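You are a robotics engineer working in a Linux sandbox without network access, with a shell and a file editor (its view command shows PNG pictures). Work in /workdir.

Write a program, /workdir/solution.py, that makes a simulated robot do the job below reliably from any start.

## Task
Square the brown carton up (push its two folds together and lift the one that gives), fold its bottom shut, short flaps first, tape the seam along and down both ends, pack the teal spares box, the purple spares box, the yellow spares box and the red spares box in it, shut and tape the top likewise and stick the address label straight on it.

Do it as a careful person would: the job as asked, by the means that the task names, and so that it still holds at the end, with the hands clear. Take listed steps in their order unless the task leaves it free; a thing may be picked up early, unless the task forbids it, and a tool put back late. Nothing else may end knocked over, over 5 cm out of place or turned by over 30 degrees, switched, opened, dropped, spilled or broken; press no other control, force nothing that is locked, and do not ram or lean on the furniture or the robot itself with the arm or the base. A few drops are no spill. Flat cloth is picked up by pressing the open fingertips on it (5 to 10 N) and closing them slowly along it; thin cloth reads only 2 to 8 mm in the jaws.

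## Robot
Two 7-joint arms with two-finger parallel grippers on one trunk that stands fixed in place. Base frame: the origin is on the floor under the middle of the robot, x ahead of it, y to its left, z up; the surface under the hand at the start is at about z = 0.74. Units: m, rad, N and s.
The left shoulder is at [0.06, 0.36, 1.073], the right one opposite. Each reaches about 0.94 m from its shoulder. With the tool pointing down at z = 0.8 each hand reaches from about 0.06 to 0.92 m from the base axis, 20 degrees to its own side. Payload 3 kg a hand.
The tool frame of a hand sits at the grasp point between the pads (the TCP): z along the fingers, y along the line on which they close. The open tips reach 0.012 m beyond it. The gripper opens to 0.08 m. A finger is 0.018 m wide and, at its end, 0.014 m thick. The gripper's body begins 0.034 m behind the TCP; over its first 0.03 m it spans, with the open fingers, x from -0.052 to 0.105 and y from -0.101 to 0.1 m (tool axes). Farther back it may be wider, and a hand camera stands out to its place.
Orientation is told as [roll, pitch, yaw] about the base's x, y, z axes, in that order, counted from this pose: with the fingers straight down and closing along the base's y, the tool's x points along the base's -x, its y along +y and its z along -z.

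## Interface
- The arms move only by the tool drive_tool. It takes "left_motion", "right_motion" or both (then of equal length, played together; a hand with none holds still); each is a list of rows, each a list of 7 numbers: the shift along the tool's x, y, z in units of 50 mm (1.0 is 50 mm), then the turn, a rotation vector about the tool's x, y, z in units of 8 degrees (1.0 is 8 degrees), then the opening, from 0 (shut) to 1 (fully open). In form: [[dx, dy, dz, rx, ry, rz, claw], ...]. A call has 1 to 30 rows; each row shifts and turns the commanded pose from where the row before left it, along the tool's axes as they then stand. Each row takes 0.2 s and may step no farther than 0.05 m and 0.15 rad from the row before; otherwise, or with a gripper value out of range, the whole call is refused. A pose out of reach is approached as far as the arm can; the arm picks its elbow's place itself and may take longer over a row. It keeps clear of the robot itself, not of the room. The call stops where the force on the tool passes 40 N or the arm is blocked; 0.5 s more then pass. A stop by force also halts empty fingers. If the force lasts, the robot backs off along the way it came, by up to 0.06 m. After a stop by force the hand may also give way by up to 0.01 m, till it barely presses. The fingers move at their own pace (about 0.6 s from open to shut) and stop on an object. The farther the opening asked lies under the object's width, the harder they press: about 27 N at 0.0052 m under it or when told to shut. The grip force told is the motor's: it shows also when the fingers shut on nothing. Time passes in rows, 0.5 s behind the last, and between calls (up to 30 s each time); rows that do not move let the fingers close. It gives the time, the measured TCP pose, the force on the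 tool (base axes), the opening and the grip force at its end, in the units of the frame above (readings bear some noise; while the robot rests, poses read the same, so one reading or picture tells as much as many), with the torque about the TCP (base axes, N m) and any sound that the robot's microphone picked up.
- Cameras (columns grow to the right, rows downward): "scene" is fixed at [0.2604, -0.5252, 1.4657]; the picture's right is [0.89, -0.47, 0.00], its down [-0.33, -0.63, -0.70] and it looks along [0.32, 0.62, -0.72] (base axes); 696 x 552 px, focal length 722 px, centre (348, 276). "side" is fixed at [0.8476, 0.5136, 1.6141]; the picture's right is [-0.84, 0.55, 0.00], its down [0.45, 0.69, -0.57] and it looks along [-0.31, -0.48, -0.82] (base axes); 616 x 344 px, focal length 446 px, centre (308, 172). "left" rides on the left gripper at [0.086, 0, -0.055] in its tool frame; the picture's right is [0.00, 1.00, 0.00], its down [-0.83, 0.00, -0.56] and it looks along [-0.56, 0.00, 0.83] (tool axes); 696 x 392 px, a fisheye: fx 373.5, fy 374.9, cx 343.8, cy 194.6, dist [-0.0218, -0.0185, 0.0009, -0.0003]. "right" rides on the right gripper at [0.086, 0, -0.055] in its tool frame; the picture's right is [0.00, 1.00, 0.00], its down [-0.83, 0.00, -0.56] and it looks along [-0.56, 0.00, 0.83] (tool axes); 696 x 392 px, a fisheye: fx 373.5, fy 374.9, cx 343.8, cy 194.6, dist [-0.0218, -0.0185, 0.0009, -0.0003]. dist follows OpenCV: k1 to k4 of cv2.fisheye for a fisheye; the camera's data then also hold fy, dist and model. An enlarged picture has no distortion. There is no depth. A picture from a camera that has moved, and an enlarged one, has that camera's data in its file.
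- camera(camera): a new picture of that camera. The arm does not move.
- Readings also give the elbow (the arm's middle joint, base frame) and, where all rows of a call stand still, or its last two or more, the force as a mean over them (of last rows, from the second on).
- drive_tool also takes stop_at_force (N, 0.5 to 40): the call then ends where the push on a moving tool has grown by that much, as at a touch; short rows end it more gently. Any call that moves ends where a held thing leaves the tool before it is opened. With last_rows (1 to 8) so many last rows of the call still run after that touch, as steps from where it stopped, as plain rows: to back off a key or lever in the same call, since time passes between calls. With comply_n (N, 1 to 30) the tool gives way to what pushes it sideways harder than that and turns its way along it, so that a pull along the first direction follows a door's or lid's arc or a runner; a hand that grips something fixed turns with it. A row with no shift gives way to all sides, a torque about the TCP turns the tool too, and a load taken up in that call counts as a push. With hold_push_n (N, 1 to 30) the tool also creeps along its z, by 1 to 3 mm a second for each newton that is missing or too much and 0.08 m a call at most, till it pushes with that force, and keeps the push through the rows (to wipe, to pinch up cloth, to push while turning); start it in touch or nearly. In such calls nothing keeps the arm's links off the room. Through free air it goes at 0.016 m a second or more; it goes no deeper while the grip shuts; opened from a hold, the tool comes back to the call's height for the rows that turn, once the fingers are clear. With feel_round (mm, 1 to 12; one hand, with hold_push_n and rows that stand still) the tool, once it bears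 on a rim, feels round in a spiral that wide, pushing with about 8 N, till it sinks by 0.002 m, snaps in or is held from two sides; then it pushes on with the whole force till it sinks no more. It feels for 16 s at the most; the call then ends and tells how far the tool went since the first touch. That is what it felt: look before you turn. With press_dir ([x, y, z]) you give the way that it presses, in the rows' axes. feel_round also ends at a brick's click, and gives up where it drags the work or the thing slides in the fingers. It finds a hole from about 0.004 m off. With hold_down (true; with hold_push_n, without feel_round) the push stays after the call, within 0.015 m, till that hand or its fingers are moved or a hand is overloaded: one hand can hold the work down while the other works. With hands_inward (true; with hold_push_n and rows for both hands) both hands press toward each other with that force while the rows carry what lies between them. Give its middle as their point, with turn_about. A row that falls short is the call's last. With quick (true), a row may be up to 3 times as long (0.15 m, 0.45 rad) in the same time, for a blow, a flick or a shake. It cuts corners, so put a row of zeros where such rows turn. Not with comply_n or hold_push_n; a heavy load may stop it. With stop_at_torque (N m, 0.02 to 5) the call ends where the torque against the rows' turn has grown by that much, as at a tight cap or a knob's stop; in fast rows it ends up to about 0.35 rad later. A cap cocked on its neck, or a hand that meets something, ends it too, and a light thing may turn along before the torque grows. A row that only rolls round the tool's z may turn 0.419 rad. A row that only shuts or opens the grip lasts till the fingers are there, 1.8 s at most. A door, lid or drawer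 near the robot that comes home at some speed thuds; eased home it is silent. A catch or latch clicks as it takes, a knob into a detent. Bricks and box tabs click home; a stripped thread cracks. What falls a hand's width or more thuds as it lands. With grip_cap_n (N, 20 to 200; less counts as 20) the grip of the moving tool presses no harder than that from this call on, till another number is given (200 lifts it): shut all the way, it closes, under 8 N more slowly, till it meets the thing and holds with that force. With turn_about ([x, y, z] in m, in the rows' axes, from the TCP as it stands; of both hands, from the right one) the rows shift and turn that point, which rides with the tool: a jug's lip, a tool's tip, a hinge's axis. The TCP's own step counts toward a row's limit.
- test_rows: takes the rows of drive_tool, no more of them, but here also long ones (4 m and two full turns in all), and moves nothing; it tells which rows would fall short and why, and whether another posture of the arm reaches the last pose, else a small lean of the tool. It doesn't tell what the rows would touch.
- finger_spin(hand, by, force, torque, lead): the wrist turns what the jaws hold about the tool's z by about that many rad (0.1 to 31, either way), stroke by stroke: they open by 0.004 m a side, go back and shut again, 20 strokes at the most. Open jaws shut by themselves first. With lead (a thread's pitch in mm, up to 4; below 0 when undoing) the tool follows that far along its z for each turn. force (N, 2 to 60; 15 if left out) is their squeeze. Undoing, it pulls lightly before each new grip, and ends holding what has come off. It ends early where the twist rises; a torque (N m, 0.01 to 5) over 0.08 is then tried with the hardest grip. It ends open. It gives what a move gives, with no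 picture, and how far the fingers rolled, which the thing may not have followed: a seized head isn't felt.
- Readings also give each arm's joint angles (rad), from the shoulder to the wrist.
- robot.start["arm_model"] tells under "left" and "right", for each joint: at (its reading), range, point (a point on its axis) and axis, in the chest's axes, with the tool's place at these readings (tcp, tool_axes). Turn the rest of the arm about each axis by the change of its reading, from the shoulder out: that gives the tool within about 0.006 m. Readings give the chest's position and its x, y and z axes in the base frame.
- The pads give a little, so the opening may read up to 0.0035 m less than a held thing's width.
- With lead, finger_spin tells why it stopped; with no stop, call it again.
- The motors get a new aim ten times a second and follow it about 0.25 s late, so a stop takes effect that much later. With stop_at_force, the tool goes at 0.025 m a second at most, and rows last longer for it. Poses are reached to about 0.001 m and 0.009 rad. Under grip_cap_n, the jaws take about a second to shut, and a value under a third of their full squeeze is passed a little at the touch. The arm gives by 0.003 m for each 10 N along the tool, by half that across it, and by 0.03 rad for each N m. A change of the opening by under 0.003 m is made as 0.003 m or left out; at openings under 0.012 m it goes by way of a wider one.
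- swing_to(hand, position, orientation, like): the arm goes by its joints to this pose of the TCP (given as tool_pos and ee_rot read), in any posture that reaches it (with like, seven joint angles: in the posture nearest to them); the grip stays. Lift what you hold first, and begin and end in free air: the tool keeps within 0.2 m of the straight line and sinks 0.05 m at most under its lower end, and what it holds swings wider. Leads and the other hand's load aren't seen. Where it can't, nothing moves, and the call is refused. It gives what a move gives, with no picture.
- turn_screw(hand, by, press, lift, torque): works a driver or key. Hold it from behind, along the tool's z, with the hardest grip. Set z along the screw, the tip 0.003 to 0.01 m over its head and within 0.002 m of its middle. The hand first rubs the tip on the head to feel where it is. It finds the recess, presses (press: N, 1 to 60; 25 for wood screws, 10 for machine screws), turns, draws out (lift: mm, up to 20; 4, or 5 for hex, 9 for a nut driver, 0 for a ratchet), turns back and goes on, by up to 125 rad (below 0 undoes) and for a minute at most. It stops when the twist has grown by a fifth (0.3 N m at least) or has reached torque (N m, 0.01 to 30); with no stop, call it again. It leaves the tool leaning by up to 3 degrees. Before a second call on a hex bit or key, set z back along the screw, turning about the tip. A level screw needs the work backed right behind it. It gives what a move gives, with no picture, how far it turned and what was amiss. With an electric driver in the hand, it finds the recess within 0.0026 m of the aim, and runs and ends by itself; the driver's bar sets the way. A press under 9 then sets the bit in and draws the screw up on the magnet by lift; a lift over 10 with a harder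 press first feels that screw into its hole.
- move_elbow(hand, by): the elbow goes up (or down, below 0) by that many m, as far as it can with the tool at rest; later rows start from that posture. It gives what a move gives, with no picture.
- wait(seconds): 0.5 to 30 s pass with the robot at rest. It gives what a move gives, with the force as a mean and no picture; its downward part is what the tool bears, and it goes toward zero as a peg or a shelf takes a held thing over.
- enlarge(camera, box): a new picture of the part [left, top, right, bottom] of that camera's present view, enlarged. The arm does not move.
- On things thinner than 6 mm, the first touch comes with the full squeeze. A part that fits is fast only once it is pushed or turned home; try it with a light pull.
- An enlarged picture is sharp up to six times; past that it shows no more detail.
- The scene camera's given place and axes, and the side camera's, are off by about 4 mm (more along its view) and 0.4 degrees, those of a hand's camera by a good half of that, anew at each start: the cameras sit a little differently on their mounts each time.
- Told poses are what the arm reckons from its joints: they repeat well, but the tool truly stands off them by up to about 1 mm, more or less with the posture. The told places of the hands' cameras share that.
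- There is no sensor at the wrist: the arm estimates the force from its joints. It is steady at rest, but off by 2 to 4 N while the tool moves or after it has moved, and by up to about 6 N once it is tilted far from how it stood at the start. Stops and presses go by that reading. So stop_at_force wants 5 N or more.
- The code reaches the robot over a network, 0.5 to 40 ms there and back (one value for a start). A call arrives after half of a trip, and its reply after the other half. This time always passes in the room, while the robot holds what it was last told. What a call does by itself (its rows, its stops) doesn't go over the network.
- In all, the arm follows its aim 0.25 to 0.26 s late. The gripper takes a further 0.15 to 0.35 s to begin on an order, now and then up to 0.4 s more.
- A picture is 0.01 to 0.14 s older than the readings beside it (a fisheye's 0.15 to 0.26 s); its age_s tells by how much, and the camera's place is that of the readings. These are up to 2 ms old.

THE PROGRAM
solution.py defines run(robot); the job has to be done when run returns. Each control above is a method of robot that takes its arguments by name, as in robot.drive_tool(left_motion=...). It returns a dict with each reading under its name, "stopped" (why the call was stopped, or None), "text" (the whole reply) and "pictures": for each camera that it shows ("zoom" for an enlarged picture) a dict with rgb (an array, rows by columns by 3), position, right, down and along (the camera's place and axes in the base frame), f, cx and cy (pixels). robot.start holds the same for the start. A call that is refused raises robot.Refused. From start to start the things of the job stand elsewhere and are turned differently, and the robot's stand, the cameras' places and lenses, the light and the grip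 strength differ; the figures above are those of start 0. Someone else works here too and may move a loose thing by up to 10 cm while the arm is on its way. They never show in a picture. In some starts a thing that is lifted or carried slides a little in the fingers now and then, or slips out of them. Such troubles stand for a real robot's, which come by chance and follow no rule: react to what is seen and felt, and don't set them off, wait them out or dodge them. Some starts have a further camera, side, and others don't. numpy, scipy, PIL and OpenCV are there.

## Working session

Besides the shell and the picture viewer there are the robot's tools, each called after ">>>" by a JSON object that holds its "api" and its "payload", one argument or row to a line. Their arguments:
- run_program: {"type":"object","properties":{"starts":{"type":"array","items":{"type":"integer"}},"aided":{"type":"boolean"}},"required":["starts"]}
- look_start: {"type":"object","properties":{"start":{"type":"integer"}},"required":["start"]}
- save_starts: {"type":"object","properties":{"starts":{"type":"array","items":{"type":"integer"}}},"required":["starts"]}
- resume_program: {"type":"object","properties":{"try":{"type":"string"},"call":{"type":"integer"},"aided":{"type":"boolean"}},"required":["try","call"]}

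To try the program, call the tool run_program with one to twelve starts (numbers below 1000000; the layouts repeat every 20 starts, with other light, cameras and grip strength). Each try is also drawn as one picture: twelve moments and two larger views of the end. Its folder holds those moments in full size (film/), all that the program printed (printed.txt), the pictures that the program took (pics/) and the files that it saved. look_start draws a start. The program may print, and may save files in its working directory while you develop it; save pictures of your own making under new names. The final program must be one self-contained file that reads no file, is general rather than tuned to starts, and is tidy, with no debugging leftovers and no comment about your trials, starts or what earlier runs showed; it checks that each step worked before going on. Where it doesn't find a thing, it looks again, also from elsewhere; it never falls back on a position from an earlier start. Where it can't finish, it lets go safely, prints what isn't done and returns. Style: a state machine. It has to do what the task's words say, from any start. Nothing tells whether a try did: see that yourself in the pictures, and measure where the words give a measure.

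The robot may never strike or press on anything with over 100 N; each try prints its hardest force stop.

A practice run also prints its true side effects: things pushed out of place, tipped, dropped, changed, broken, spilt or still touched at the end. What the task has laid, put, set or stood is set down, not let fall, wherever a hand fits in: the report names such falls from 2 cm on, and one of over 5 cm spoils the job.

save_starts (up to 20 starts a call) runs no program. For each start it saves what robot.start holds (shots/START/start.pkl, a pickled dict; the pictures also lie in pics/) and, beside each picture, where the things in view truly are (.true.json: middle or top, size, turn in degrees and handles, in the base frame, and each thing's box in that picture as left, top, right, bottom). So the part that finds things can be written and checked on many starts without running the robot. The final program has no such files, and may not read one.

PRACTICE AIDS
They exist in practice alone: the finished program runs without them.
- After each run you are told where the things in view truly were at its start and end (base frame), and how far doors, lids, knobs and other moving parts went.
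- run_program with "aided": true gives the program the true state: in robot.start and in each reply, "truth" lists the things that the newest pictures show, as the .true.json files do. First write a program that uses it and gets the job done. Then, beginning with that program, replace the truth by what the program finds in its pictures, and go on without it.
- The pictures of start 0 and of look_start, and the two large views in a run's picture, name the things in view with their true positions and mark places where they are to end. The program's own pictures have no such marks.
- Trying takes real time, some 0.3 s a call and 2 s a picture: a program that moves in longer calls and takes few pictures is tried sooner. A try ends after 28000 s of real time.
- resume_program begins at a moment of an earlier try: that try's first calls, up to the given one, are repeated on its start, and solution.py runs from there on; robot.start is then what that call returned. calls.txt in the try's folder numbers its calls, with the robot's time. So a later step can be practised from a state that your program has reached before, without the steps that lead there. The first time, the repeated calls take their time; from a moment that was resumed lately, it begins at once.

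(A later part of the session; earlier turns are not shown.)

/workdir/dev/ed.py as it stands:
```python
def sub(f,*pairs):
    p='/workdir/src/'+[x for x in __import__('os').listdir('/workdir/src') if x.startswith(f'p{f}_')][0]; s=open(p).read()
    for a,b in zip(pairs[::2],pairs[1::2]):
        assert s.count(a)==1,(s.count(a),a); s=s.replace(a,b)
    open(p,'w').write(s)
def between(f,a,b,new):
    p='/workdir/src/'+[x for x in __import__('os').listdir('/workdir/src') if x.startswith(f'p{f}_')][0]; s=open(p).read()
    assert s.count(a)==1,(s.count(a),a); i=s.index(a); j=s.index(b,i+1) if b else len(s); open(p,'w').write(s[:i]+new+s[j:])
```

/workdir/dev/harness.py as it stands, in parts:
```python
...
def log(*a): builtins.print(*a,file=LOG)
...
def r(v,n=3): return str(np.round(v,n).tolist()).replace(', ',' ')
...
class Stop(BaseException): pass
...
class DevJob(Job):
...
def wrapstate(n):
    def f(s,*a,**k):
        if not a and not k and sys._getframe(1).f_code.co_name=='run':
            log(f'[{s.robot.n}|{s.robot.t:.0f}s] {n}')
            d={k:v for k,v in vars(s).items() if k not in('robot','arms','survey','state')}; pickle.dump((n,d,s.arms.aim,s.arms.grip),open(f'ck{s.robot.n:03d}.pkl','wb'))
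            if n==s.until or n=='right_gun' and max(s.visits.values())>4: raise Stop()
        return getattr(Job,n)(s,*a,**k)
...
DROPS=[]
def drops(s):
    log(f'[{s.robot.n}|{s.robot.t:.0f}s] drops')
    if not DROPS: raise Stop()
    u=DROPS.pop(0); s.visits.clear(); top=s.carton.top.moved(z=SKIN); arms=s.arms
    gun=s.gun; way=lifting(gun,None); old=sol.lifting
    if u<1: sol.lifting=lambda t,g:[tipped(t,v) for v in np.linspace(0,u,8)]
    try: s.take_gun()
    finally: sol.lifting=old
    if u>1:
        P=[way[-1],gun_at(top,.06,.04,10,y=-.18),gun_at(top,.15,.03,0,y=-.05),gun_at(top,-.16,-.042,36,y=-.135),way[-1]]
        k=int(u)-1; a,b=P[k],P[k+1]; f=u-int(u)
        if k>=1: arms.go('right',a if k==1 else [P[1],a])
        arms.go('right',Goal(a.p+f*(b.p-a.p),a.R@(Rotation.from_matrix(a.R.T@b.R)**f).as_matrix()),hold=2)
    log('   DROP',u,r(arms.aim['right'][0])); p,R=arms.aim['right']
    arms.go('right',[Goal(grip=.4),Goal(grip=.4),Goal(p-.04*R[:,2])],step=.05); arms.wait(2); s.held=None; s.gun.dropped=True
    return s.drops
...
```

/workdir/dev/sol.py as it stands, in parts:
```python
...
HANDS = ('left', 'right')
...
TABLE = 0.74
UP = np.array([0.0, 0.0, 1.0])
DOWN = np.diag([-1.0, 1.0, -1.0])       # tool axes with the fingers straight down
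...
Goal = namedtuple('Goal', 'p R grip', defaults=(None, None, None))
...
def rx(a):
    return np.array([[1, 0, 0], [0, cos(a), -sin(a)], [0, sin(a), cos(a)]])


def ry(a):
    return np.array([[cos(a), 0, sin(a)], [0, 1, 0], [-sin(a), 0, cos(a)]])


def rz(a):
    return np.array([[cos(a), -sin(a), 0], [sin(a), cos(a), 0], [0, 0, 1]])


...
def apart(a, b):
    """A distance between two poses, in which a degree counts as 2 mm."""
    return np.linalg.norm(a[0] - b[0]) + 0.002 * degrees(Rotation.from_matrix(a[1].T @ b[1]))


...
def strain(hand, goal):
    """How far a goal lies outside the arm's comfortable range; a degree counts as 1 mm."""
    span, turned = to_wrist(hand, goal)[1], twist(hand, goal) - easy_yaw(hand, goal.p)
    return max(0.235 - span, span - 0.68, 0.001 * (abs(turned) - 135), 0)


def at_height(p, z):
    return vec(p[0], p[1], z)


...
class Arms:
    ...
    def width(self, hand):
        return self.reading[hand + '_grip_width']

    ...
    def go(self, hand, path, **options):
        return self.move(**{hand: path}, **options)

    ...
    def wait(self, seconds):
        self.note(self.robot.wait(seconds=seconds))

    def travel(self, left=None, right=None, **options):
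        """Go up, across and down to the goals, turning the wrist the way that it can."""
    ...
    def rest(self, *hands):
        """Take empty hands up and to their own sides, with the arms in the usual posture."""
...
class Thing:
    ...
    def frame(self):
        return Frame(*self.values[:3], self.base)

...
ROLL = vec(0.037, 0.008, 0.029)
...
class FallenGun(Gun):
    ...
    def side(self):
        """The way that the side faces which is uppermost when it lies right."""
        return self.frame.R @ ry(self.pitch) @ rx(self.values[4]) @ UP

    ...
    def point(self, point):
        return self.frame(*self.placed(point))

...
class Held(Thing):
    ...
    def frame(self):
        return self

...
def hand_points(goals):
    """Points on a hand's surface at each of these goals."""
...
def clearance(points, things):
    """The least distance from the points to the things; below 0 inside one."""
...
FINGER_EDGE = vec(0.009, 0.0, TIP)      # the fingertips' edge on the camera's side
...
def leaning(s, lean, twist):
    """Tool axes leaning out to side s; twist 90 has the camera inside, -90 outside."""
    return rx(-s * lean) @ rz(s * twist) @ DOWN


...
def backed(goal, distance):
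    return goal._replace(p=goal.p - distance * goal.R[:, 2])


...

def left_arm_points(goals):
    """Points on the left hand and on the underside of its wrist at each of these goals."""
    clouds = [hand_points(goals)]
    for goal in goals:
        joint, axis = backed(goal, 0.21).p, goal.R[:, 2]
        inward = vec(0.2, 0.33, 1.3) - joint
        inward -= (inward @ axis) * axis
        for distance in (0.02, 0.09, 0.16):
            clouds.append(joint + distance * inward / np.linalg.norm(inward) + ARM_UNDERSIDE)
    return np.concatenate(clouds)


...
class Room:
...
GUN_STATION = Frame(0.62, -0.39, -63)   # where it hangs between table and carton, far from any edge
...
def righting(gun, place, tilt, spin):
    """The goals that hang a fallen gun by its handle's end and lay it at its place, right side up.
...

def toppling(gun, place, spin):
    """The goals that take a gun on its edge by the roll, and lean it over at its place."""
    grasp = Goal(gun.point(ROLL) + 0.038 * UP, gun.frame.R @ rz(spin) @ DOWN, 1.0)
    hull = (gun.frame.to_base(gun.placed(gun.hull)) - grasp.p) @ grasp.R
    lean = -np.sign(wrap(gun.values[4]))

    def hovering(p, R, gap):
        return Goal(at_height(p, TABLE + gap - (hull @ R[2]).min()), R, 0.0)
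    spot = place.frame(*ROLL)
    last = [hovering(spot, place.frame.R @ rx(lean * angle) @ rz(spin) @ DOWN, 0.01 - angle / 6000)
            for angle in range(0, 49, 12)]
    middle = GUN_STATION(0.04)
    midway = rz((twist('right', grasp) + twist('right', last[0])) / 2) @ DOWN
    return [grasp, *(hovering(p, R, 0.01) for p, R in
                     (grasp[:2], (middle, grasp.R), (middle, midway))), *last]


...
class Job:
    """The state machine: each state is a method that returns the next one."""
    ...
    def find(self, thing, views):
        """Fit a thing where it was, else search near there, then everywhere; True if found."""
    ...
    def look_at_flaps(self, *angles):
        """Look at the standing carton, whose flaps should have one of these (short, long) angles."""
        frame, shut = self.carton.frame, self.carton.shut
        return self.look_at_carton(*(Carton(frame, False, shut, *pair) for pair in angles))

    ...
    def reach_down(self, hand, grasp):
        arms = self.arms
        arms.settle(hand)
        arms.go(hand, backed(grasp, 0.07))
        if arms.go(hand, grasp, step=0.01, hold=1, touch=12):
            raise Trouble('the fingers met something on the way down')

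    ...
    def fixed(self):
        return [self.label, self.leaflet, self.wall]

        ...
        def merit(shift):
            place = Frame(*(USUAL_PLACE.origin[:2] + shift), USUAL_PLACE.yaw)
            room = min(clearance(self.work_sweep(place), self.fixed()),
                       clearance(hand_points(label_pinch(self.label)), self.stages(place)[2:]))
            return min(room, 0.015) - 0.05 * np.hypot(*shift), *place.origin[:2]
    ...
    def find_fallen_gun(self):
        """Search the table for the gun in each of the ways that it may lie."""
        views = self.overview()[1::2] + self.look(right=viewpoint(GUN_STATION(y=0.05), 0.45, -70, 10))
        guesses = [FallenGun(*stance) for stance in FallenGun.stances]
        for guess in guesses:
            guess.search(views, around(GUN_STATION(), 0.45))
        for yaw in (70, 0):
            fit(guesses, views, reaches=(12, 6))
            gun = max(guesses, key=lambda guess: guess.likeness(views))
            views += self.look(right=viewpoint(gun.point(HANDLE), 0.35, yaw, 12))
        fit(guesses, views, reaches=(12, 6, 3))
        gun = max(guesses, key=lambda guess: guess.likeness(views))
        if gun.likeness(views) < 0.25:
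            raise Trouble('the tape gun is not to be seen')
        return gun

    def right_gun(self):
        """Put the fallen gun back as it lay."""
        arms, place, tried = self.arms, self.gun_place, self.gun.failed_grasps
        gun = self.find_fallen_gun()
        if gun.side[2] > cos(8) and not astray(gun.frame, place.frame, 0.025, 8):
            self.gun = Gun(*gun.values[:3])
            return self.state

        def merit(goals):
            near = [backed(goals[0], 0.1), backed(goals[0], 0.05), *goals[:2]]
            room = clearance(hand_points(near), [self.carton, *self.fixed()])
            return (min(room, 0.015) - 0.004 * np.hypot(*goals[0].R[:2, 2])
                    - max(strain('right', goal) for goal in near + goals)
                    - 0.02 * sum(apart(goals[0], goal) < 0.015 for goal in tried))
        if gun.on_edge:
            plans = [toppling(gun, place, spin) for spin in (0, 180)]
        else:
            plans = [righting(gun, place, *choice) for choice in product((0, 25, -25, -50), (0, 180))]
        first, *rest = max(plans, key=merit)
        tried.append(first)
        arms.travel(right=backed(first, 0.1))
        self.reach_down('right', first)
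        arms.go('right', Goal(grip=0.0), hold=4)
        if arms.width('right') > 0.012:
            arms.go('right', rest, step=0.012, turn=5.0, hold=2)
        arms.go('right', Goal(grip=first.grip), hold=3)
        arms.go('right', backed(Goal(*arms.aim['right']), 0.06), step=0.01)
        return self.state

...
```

View /workdir/v/m.png

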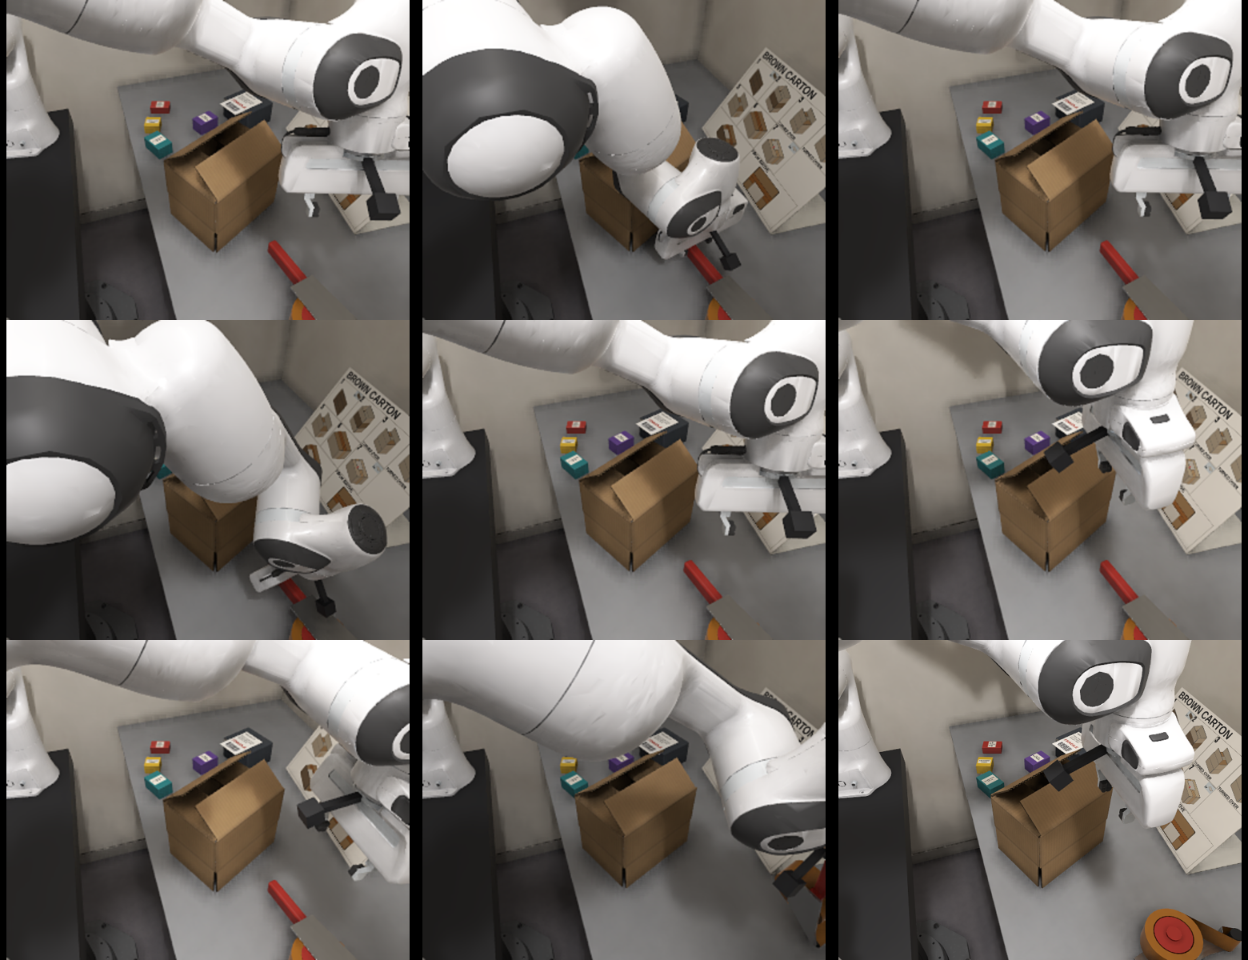

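```bash
cd /workdir/dev && python3 - <<'E'
from ed import *
sub(4,'''def left_arm_points(goals):
    """Points on the left hand and on''','''def arm_points(goals, hand='left'):
    """Points on a hand and on''',"inward = vec(0.2, 0.33, 1.3) - joint","inward = vec(0.2, SIDE[hand] * 0.33, 1.3) - joint")
sub(5,"room = clearance(hand_points(near), [self.carton, *self.fixed()])","room = clearance(arm_points(near, 'right'), [self.carton, *self.fixed()])",
"[righting(gun, place, *choice) for choice in product((0, 25, -25, -50), (0, 180))]","[righting(gun, place, *choice)\n                     for choice in ((0, 0), (0, 180), (25, 0), (25, 180), (-25, 0))]",
"""        guesses = [FallenGun""","""        self.find(self.carton, views)
        guesses = [FallenGun""")
E
sed -i 's/left_arm_points/arm_points/g' ../src/*.py t_*.py; cd ..; dev/D 1.0,1.5,1.99,2.5,.9,1.2,.7,3.5,4.5
```

```text
(no output)
```

>>> {"api": "resume_program", "payload": {
  "try": "096_start51",
  "call": 104,
  "aided": true
}}

```text
start 51: the program ran to its end; ended at 698 s after 174 calls; force stops 4, the hardest at 44 N; side effects: none; picture: runs/102_start51/film.png
truly, at the start (base frame, m): brown carton middle [0.564, 0.011, 0.742], turned -89.0 degrees; teal spares box middle [0.421, 0.177, 0.76], turned 23.0 degrees; brown carton inside top [0.519, 0.01, 0.823], turned -89.0 degrees; purple spares box middle [0.588, 0.235, 0.761], turned -69.0 degrees; yellow spares box middle [0.425, 0.283, 0.756], turned -21.0 degrees; red spares box middle [0.471, 0.38, 0.752], turned 71.0 degrees; address label middle [0.708, 0.23, 0.815], turned -71.0 degrees; brown carton back wall middle [0.566, -0.149, 0.751], turned to 178.0 degrees (shut 90.0, open 0.0); brown carton back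 bottom flap middle [0.474, -0.15, 0.751], turned to 0.0 degrees (shut 90.0, open 0.0); brown carton right bottom flap middle [0.478, -0.18, 0.745], turned to -0.0 degrees (shut 90.0, open 0.0); brown carton right wall middle [0.566, -0.179, 0.745], turned to 2.0 degrees (shut 90.0, open 0.0); brown carton back top flap middle [0.657, -0.148, 0.751], turned to 0.0 degrees (shut 90.0, open 0.0); brown carton front bottom flap middle [0.473, 0.01, 0.742], turned to 0.0 degrees (shut 90.0, open 0.0); brown carton right top flap middle [0.653, -0.178, 0.745], turned to -0.0 degrees (shut 90.0, open 0.0); brown carton left bottom flap middle [0.476, 0.04, 0.748], turned to 0.0 degrees (shut 90.0, open 0.0); brown carton left wall middle [0.564, 0.041, 0.748], turned to 2.0 degrees (shut 90.0, open 0.0)
truly, at the end (base frame, m): brown carton middle [0.497, -0.024, 0.871], turned -151.0 degrees; teal spares box middle [0.421, 0.177, 0.76], turned 23.0 degrees; brown carton inside top [0.536, -0.096, 0.916], turned -151.0 degrees; purple spares box middle [0.588, 0.235, 0.761], turned -69.0 degrees; yellow spares box middle [0.425, 0.283, 0.756], turned -21.0 degrees; red spares box middle [0.471, 0.38, 0.752], turned 71.0 degrees; address label middle [0.708, 0.23, 0.815], turned -71.0 degrees; brown carton back bottom flap middle [0.555, -0.142, 0.947], turned to 52.4 degrees (shut 90.0, open 0.0); brown carton right bottom flap middle [0.472, -0.133, 0.919], turned to 88.9 degrees (shut 90.0, open 0.0); brown carton back wall middle [0.57, -0.17, 0.871], turned to 92.4 degrees (shut 90.0, open 0.0); brown carton right wall middle [0.436, -0.151, 0.871], turned to 87.6 degrees (shut 90.0, open 0.0); brown carton front bottom flap middle [0.512, -0.051, 0.948], turned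 to 49.9 degrees (shut 90.0, open 0.0); brown carton left bottom flap middle [0.595, -0.061, 0.913], turned to 96.8 degrees (shut 90.0, open 0.0); red tape gun middle [0.539, -0.256, 0.769], turned -147.0 degrees; brown carton back top flap middle [0.57, -0.17, 0.78], turned to 0.9 degrees (shut 90.0, open 0.0); brown carton left wall middle [0.631, -0.043, 0.871], turned to 87.6 degrees (shut 90.0, open 0.0)
truly, parts that move: brown carton back wall turns from 90 (shut) to 0 (open) degrees: 178 at the start, 91.2 to 178 on the way, 92.4 at the end; brown carton back bottom flap turns from 90 (shut) to 0 (open) degrees: 0 at the start, 0 to 78.8 on the way, 52.4 at the end; brown carton right bottom flap turns from 90 (shut) to 0 (open) degrees: -0 at the start, -0 to 89.4 on the way, 88.9 at the end; brown carton right wall turns from 90 (shut) to 0 (open) degrees: 2 at the start, 2 to 88.8 on the way, 87.6 at the end; brown carton back top flap turns from 90 (shut) to 0 (open) degrees: 0 at the start, 0 to 3.7 on the way, 0.9 at the end; brown carton front bottom flap turns from 90 (shut) to 0 (open) degrees: 0 at the start, 0 to 50.1 on the way, 49.9 at the end; brown carton right top flap turns from 90 (shut) to 0 (open) degrees: -0 at the start, -0 to -0 on the way, 0 at the end; brown carton left bottom flap turns from 90 (shut) to 0 (open) degrees: 0 at the start, 0 to 96.9 on the way, 96.8 at the end
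drops: stopped in row 3 (right hand): the held thing left the tool; the commanded pose is now the measured one
right_gun: the fingers met something on the way down
right_gun: stopped in row 9 (right hand): the force on the tool passed its limit at 40 N (the readings are from after the stop); the commanded pose is now the measured one
right_gun: stopped in row 16 (right hand): the force on the tool passed its limit at 44 N (the readings are from after the stop); the commanded pose is now the measured one
right_gun: stopped in row 9 (right hand): the force on the tool passed its limit at 40 N (the readings are from after the stop); the commanded pose is now the measured one
right_gun: stopped in row 9 (right hand): the force on the tool passed its limit at 40 N (the readings are from after the stop); the commanded pose is now the measured one
```

```bash
cd /workdir && dev/L | cut -c1-190 | grep -v -E ' near | held |^from| find '
```

```text
== /workdir/runs/102_start51
[104|280s] drops
   DROP 1.0 [0.62 -0.39 0.938]
[124|321s] right_gun
     132 MISS Carton/So[0.53 -0.093] [27.0 1.0 89.0 83.0 -9.0 -10.0] s0.41
      TRUE [[0.666, -0.409, 0.789], -154.0, 90, [[0.75, -0.368, 0.772]]]
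      FALLEN [0.664 -0.406 0.79] [-155.0 -21.0 -94.0] [0.748 -0.368 0.773] s0.66 [(0.66, -154, -20, -94), (0.62, -154, -20, -88), (0.5, -146, -5, 102)]
    139 reach_down:1511 drive_tool  stopped in row 8 (right hand): the force on the tool changed by as much as was asked; the commanded  
!! right_gun: the fingers met something on the way down
[144|366s] right_gun
     152 MISS Carton/So[0.53 -0.093] [27.0 1.0 89.0 83.0 -9.0 -10.0] s0.39
      TRUE [[0.666, -0.409, 0.789], -154.0, 90, [[0.75, -0.368, 0.772]]]
      FALLEN [0.664 -0.407 0.789] [-155.0 -20.0 -92.0] [0.748 -0.368 0.772] s0.62 [(0.62, -154, -20, -89), (0.62, -154, -20, -91), (0.5, -147, -5, 102)]
      TWIST right 205 168 ['run:1391', 'f:102', 'right_gun:1723']
[168|430s] right_gun
     176 MISS Carton/So[0.53 -0.093] [27.0 1.0 89.0 83.0 -9.0 -10.0] s0.41
      TRUE [[0.617, -0.433, 0.769], 4.0, 0, [[0.525, -0.457, 0.769]]]
      FALLEN [0.615 -0.433 0.77] [5.0 0.0 -1.0] [0.524 -0.457 0.77] s0.87 [(0.87, 4, 0, 0), (0.87, 4, 0, 0), (0.54, 6, -2, 69)]
[183|463s] drops
   DROP 1.5 [0.643 -0.308 1.037]
[199|498s] right_gun
     207 MISS Carton/So[0.53 -0.093] [27.0 1.0 89.0 83.0 -9.0 -10.0] s0.41
      TRUE [[0.539, -0.256, 0.769], -147.0, 0, [[0.608, -0.191, 0.769]]]
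      FALLEN [0.539 -0.257 0.769] [-146.0 -0.0 -0.0] [0.607 -0.191 0.769] s0.78 [(0.78, -146, 0, 0), (0.78, -146, 0, 0), (0.78, -146, 0, 0)]
    213 right_gun:1723 drive_tool  stopped in row 9 (right hand): the force on the tool passed its limit at 40 N (the readings are from 
!! right_gun: stopped in row 9 (right hand): the force on the tool passed its limit at 40 N (the readings are from after the stop); the commanded pose is now the measured one
[219|548s] right_gun
     227 MISS Carton/So[0.53 -0.093] [27.0 1.0 89.0 83.0 -9.0 -10.0] s0.40
      TRUE [[0.539, -0.256, 0.769], -147.0, 0, [[0.608, -0.191, 0.769]]]
      FALLEN [0.539 -0.257 0.769] [-146.0 -0.0 0.0] [0.607 -0.191 0.769] s0.78 [(0.78, -146, 0, 0), (0.78, -146, 0, 0), (0.78, -146, 0, 0)]
    232 right_gun:1723 drive_tool  stopped in row 16 (right hand): the force on the tool passed its limit at 44 N (the readings are fro 
!! right_gun: stopped in row 16 (right hand): the force on the tool passed its limit at 44 N (the readings are from after the stop); the commanded pose is now the measured one
[238|593s] right_gun
     246 MISS Carton/So[0.53 -0.093] [27.0 1.0 89.0 83.0 -9.0 -10.0] s0.38
      TRUE [[0.539, -0.256, 0.769], -147.0, 0, [[0.608, -0.191, 0.769]]]
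      FALLEN [0.539 -0.257 0.769] [-146.0 -0.0 0.0] [0.607 -0.191 0.769] s0.78 [(0.78, -146, 0, 0), (0.78, -146, 0, 0), (0.78, -146, 0, 0)]
    252 right_gun:1723 drive_tool  stopped in row 9 (right hand): the force on the tool passed its limit at 40 N (the readings are from 
!! right_gun: stopped in row 9 (right hand): the force on the tool passed its limit at 40 N (the readings are from after the stop); the commanded pose is now the measured one
[258|643s] right_gun
     266 MISS Carton/So[0.53 -0.093] [27.0 1.0 89.0 83.0 -9.0 -10.0] s0.40
      TRUE [[0.539, -0.256, 0.769], -147.0, 0, [[0.608, -0.191, 0.769]]]
      FALLEN [0.539 -0.257 0.769] [-146.0 -0.0 0.0] [0.607 -0.191 0.769] s0.78 [(0.78, -146, 0, 0), (0.78, -146, 0, 0), (0.78, -146, 0, 0)]
    272 right_gun:1723 drive_tool  stopped in row 9 (right hand): the force on the tool passed its limit at 40 N (the readings are from 
!! right_gun: stopped in row 9 (right hand): the force on the tool passed its limit at 40 N (the readings are from after the stop); the commanded pose is now the measured one
[278|698s] right_gun
END done 1 {('right_gun', 0, 4): 5} 698s
```

```bash
cd /workdir/dev && python3 - <<'E'
from ed import *
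sub(4,"""def toppling(gun, place, spin):""","def toppling(gun, place, tilt, spin):",
"""    grasp = Goal(gun.point(ROLL) + 0.038 * UP, gun.frame.R @ rz(spin) @ DOWN, 1.0)
""","""    R = ry(-tilt) @ rz(spin) @ DOWN
    grasp = backed(Goal(gun.point(ROLL), gun.frame.R @ R, 1.0), 0.038)
""","rx(lean * angle) @ rz(spin) @ DOWN, 0.01","rx(lean * angle) @ R, 0.01",
"""    def hovering(p, R, gap):
        return Goal(at_height(p, TABLE + gap - (hull @ R[2]).min()), R, 0.0)
""","""    def hovering(p, axes, gap):
        return Goal(at_height(p, TABLE + gap - (hull @ axes[2]).min()), axes, 0.0)
""","""(hovering(p, R, 0.01) for p, R in
                     (grasp[:2], (middle, grasp.R), (middle, midway))), *last]
""",'''(hovering(*pose, 0.01) for pose in
                     (grasp[:2], (middle, grasp.R), (middle, midway))), *last]


def freeing(gun, yaw):
    """The goals that press the fingertips on a fallen gun's roll and draw it off the carton."""
    R = rz(yaw) @ leaning(-1, 20, -90)
    top = gun.point(ROLL) + (0.054 if gun.on_edge else 0.028 / abs(gun.side[2])) * UP
    end = at_height(GUN_STATION(0.08), top[2] if gun.on_edge else TABLE + 0.057)
    return [Goal(p + z * UP - R @ (FINGER_EDGE * (-1, 1, 1)), R, 0.0)
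            for p, z in ((top, 0.012), (top, -0.004), (end, -0.004))]
''')
between(5,"        def merit(goals):\n            near","        arms.go('right', Goal(grip=first.grip)",'''        def merit(goals):
            near = [backed(goals[0], 0.1), backed(goals[0], 0.05), *goals[:2]]
            room = clearance(arm_points(near, 'right'), [self.carton, *self.fixed()])
            return (min(room, 0.015) - 0.004 * np.hypot(*goals[0].R[:2, 2]) - 0.015 * (not goals[0].grip)
                    - max(strain('right', goal) for goal in near + goals)
                    - 0.02 * sum(apart(goals[0], goal) < 0.015 for goal in tried))
        way, choices = ((toppling, [(0, 0), (30, 180)]) if gun.on_edge else
                        (righting, [(0, 0), (0, 180), (25, 0), (25, 180), (-25, 0)]))
        first, *rest = max([way(gun, place, *choice) for choice in choices]
                           + [freeing(gun, yaw) for yaw in (-15, 27, 70)], key=merit)
        tried.append(first)
        arms.travel(right=backed(first, 0.1))
        self.reach_down('right', first)
        arms.go('right', Goal(grip=0.0), hold=4)
        if arms.width('right') > 0.012 or not first.grip:
            arms.go('right', rest, step=0.01, turn=5.0, hold=2)
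''')
E
cd ..; cat >> dev/harness.py <<'E'
_rd=Job.reach_down
def rd(s,h,g):
    if sys._getframe(1).f_code.co_name=='right_gun': log('      PLAN grip',g.grip,r(g.p),'z',r(g.R[:,2],1),'x',r(g.R[:,0],1))
    return _rd(s,h,g)
DevJob.reach_down=rd
E
python3 - <<'E'
p='/workdir/dev/harness.py'; s=open(p).read()
s=s.replace("    if not DROPS: raise Stop()\n","    if not DROPS: raise Stop()\n    s.look_at_flaps((88,50)); s.arms.rest(*HANDS)\n")
s=s.replace("[Goal(grip=.4),Goal(grip=.4),Goal(p-.04*R[:,2])],step=.05); arms.wait(2); s.held=None; s.gun.dropped=True","Goal(grip=.4)); s.held=None; s.gun.dropped=True\n    arms.go('right',Goal(p-.04*R[:,2]),step=.05); arms.wait(2)")
s=s.replace("max(s.visits.values())>4","max(s.visits.values())>6")
open(p,'w').write(s)
E
dev/D 1.5,1.99,2.5,.9,1.2,.7,3.5,4.5
```

```text
(no output)
```

>>> {"api": "resume_program", "payload": {
  "try": "096_start51",
  "call": 104,
  "aided": true
}}

```text
start 51: the program crashed; ended at 319 s after 18 calls; force stops 0; side effects: none; picture: runs/103_start51/film.png
truly, at the start (base frame, m): brown carton middle [0.564, 0.011, 0.742], turned -89.0 degrees; teal spares box middle [0.421, 0.177, 0.76], turned 23.0 degrees; brown carton inside top [0.519, 0.01, 0.823], turned -89.0 degrees; purple spares box middle [0.588, 0.235, 0.761], turned -69.0 degrees; yellow spares box middle [0.425, 0.283, 0.756], turned -21.0 degrees; red spares box middle [0.471, 0.38, 0.752], turned 71.0 degrees; address label middle [0.708, 0.23, 0.815], turned -71.0 degrees; brown carton back wall middle [0.566, -0.149, 0.751], turned to 178.0 degrees (shut 90.0, open 0.0); brown carton back bottom flap middle [0.474, -0.15, 0.751], turned to 0.0 degrees (shut 90.0, open 0.0); brown carton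 right bottom flap middle [0.478, -0.18, 0.745], turned to -0.0 degrees (shut 90.0, open 0.0); brown carton right wall middle [0.566, -0.179, 0.745], turned to 2.0 degrees (shut 90.0, open 0.0); brown carton back top flap middle [0.657, -0.148, 0.751], turned to 0.0 degrees (shut 90.0, open 0.0); brown carton front bottom flap middle [0.473, 0.01, 0.742], turned to 0.0 degrees (shut 90.0, open 0.0); brown carton right top flap middle [0.653, -0.178, 0.745], turned to -0.0 degrees (shut 90.0, open 0.0); brown carton left bottom flap middle [0.476, 0.04, 0.748], turned to 0.0 degrees (shut 90.0, open 0.0); brown carton left wall middle [0.564, 0.041, 0.748], turned to 2.0 degrees (shut 90.0, open 0.0)
truly, at the end (base frame, m): brown carton middle [0.495, -0.02, 0.871], turned -153.0 degrees; teal spares box middle [0.421, 0.177, 0.76], turned 23.0 degrees; purple spares box middle [0.588, 0.235, 0.761], turned -69.0 degrees; yellow spares box middle [0.425, 0.283, 0.756], turned -21.0 degrees; red spares box middle [0.471, 0.38, 0.752], turned 71.0 degrees; address label middle [0.708, 0.23, 0.815], turned -71.0 degrees; brown carton back bottom flap middle [0.552, -0.139, 0.947], turned to 52.2 degrees (shut 90.0, open 0.0); red tape gun middle [0.617, -0.318, 0.85], turned -152.0 degrees; brown carton back wall middle [0.566, -0.168, 0.871], turned to 91.2 degrees (shut 90.0, open 0.0); brown carton right bottom flap middle [0.467, -0.127, 0.92], turned to 88.1 degrees (shut 90.0, open 0.0); brown carton left bottom flap middle [0.594, -0.062, 0.913], turned to 96.9 degrees (shut 90.0, open 0.0); brown carton back top flap middle [0.566, -0.167, 0.78], turned to 1.3 degrees (shut 90.0, open 0.0); brown carton front bottom flap middle [0.509, -0.048, 0.948], turned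 to 50.1 degrees (shut 90.0, open 0.0); brown carton left wall middle [0.631, -0.044, 0.871], turned to 88.8 degrees (shut 90.0, open 0.0); brown carton right wall middle [0.431, -0.144, 0.871], turned to 88.8 degrees (shut 90.0, open 0.0); brown carton left top flap middle [0.631, -0.044, 0.784], turned to 0.0 degrees (shut 90.0, open 0.0)
truly, parts that move: brown carton back wall turns from 90 (shut) to 0 (open) degrees: 178 at the start, 91.2 to 178 on the way, 91.2 at the end; brown carton back bottom flap turns from 90 (shut) to 0 (open) degrees: 0 at the start, 0 to 52.2 on the way, 52.2 at the end; brown carton right bottom flap turns from 90 (shut) to 0 (open) degrees: -0 at the start, -0 to 88.1 on the way, 88.1 at the end; brown carton right wall turns from 90 (shut) to 0 (open) degrees: 2 at the start, 2 to 88.8 on the way, 88.8 at the end; brown carton back top flap turns from 90 (shut) to 0 (open) degrees: 0 at the start, 0 to 1.3 on the way, 1.3 at the end; brown carton front bottom flap turns from 90 (shut) to 0 (open) degrees: 0 at the start, 0 to 50.1 on the way, 50.1 at the end; brown carton right top flap turns from 90 (shut) to 0 (open) degrees: -0 at the start, -0 to -0 on the way, 0 at the end; brown carton left bottom flap turns from 90 (shut) to 0 (open) degrees: 0 at the start, 0 to 96.9 on the way, 96.9 at the end
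Traceback (most recent call last):
  File "solution.py", line 4, in run
    def run(robot): harness.main(robot,ck=96,state='drops')
                    ~~~~~~~~~~~~^^^^^^^^^^^^^^^^^^^^^^^^^^^
  File "/workdir/dev/harness.py", line 124, in main
    try: job.run()
         ~~~~~~~^^
  File "/workdir/dev/sol.py", line 1401, in run
    self.state = state()
                 ~~~~~^^
  File "/workdir/dev/harness.py", line 154, in drops
    arms.go('right',Goal(grip=.4)); s.held=None; s.gun.dropped=True
    ~~~~~~~^^^^^^^^^^^^^^^^^^^^^^^
  File "/workdir/dev/sol.py", line 233, in go
    return self.move(**{hand: path}, **options)
           ~~~~~~~~~^^^^^^^^^^^^^^^^^^^^^^^^^^^
  File "/workdir/dev/sol.py", line 214, in move
    self.note(self.robot.drive_tool(**options, **{
              ~~~~~~~~~~~~~~~~~~~~~^^^^^^^^^^^^^^^
  File "/workdir/dev/harness.py", line 35, in f
    if rep['stopped'] or odd or 'out of reach' in rep['text']: log('   ',s.n,f"{fr[-1].name}:{fr[-1].lineno}",name,odd or '',(rep['stopped'] or '')[:100],[l[:150] for l in rep['text'].split('\n') if 'out of reach' in l] or '')
                                                                                ~~^^^^
IndexError: list index out of range
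```

```bash
cd /workdir && dev/L | cut -c1-170 | grep -v -E ' near | held |^from| find |right_gun$|^!!' | sed -E 's/\[\([0-9.]+, [^)]*\), \(([0-9.]+)[^)]*\).*/ next \1/'
```

```text
== /workdir/runs/103_start51
[104|280s] drops
   DROP 1.5 [0.644 -0.308 1.037]
Traceback (most recent call last):
  File "/workdir/dev/harness.py", line 124, in main
    try: job.run()
         ~~~~~~~^^
  File "/workdir/dev/sol.py", line 1401, in run
    self.state = state()
                 ~~~~~^^
  File "/workdir/dev/harness.py", line 154, in drops
    arms.go('right',Goal(grip=.4)); s.held=None; s.gun.dropped=True
    ~~~~~~~^^^^^^^^^^^^^^^^^^^^^^^
  File "/workdir/dev/sol.py", line 233, in go
    return self.move(**{hand: path}, **options)
           ~~~~~~~~~^^^^^^^^^^^^^^^^^^^^^^^^^^^
  File "/workdir/dev/sol.py", line 214, in move
    self.note(self.robot.drive_tool(**options, **{
              ~~~~~~~~~~~~~~~~~~~~~^^^^^^^^^^^^^^^
  File "/workdir/dev/harness.py", line 35, in f
    if rep['stopped'] or odd or 'out of reach' in rep['text']: log('   ',s.n,f"{fr[-1].name}:{fr[-1].lineno}",name,odd or '',(rep['stopped'] or '')[:100],[l[:150] for l i
                                                                                ~~^^^^
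IndexError: list index out of range
```

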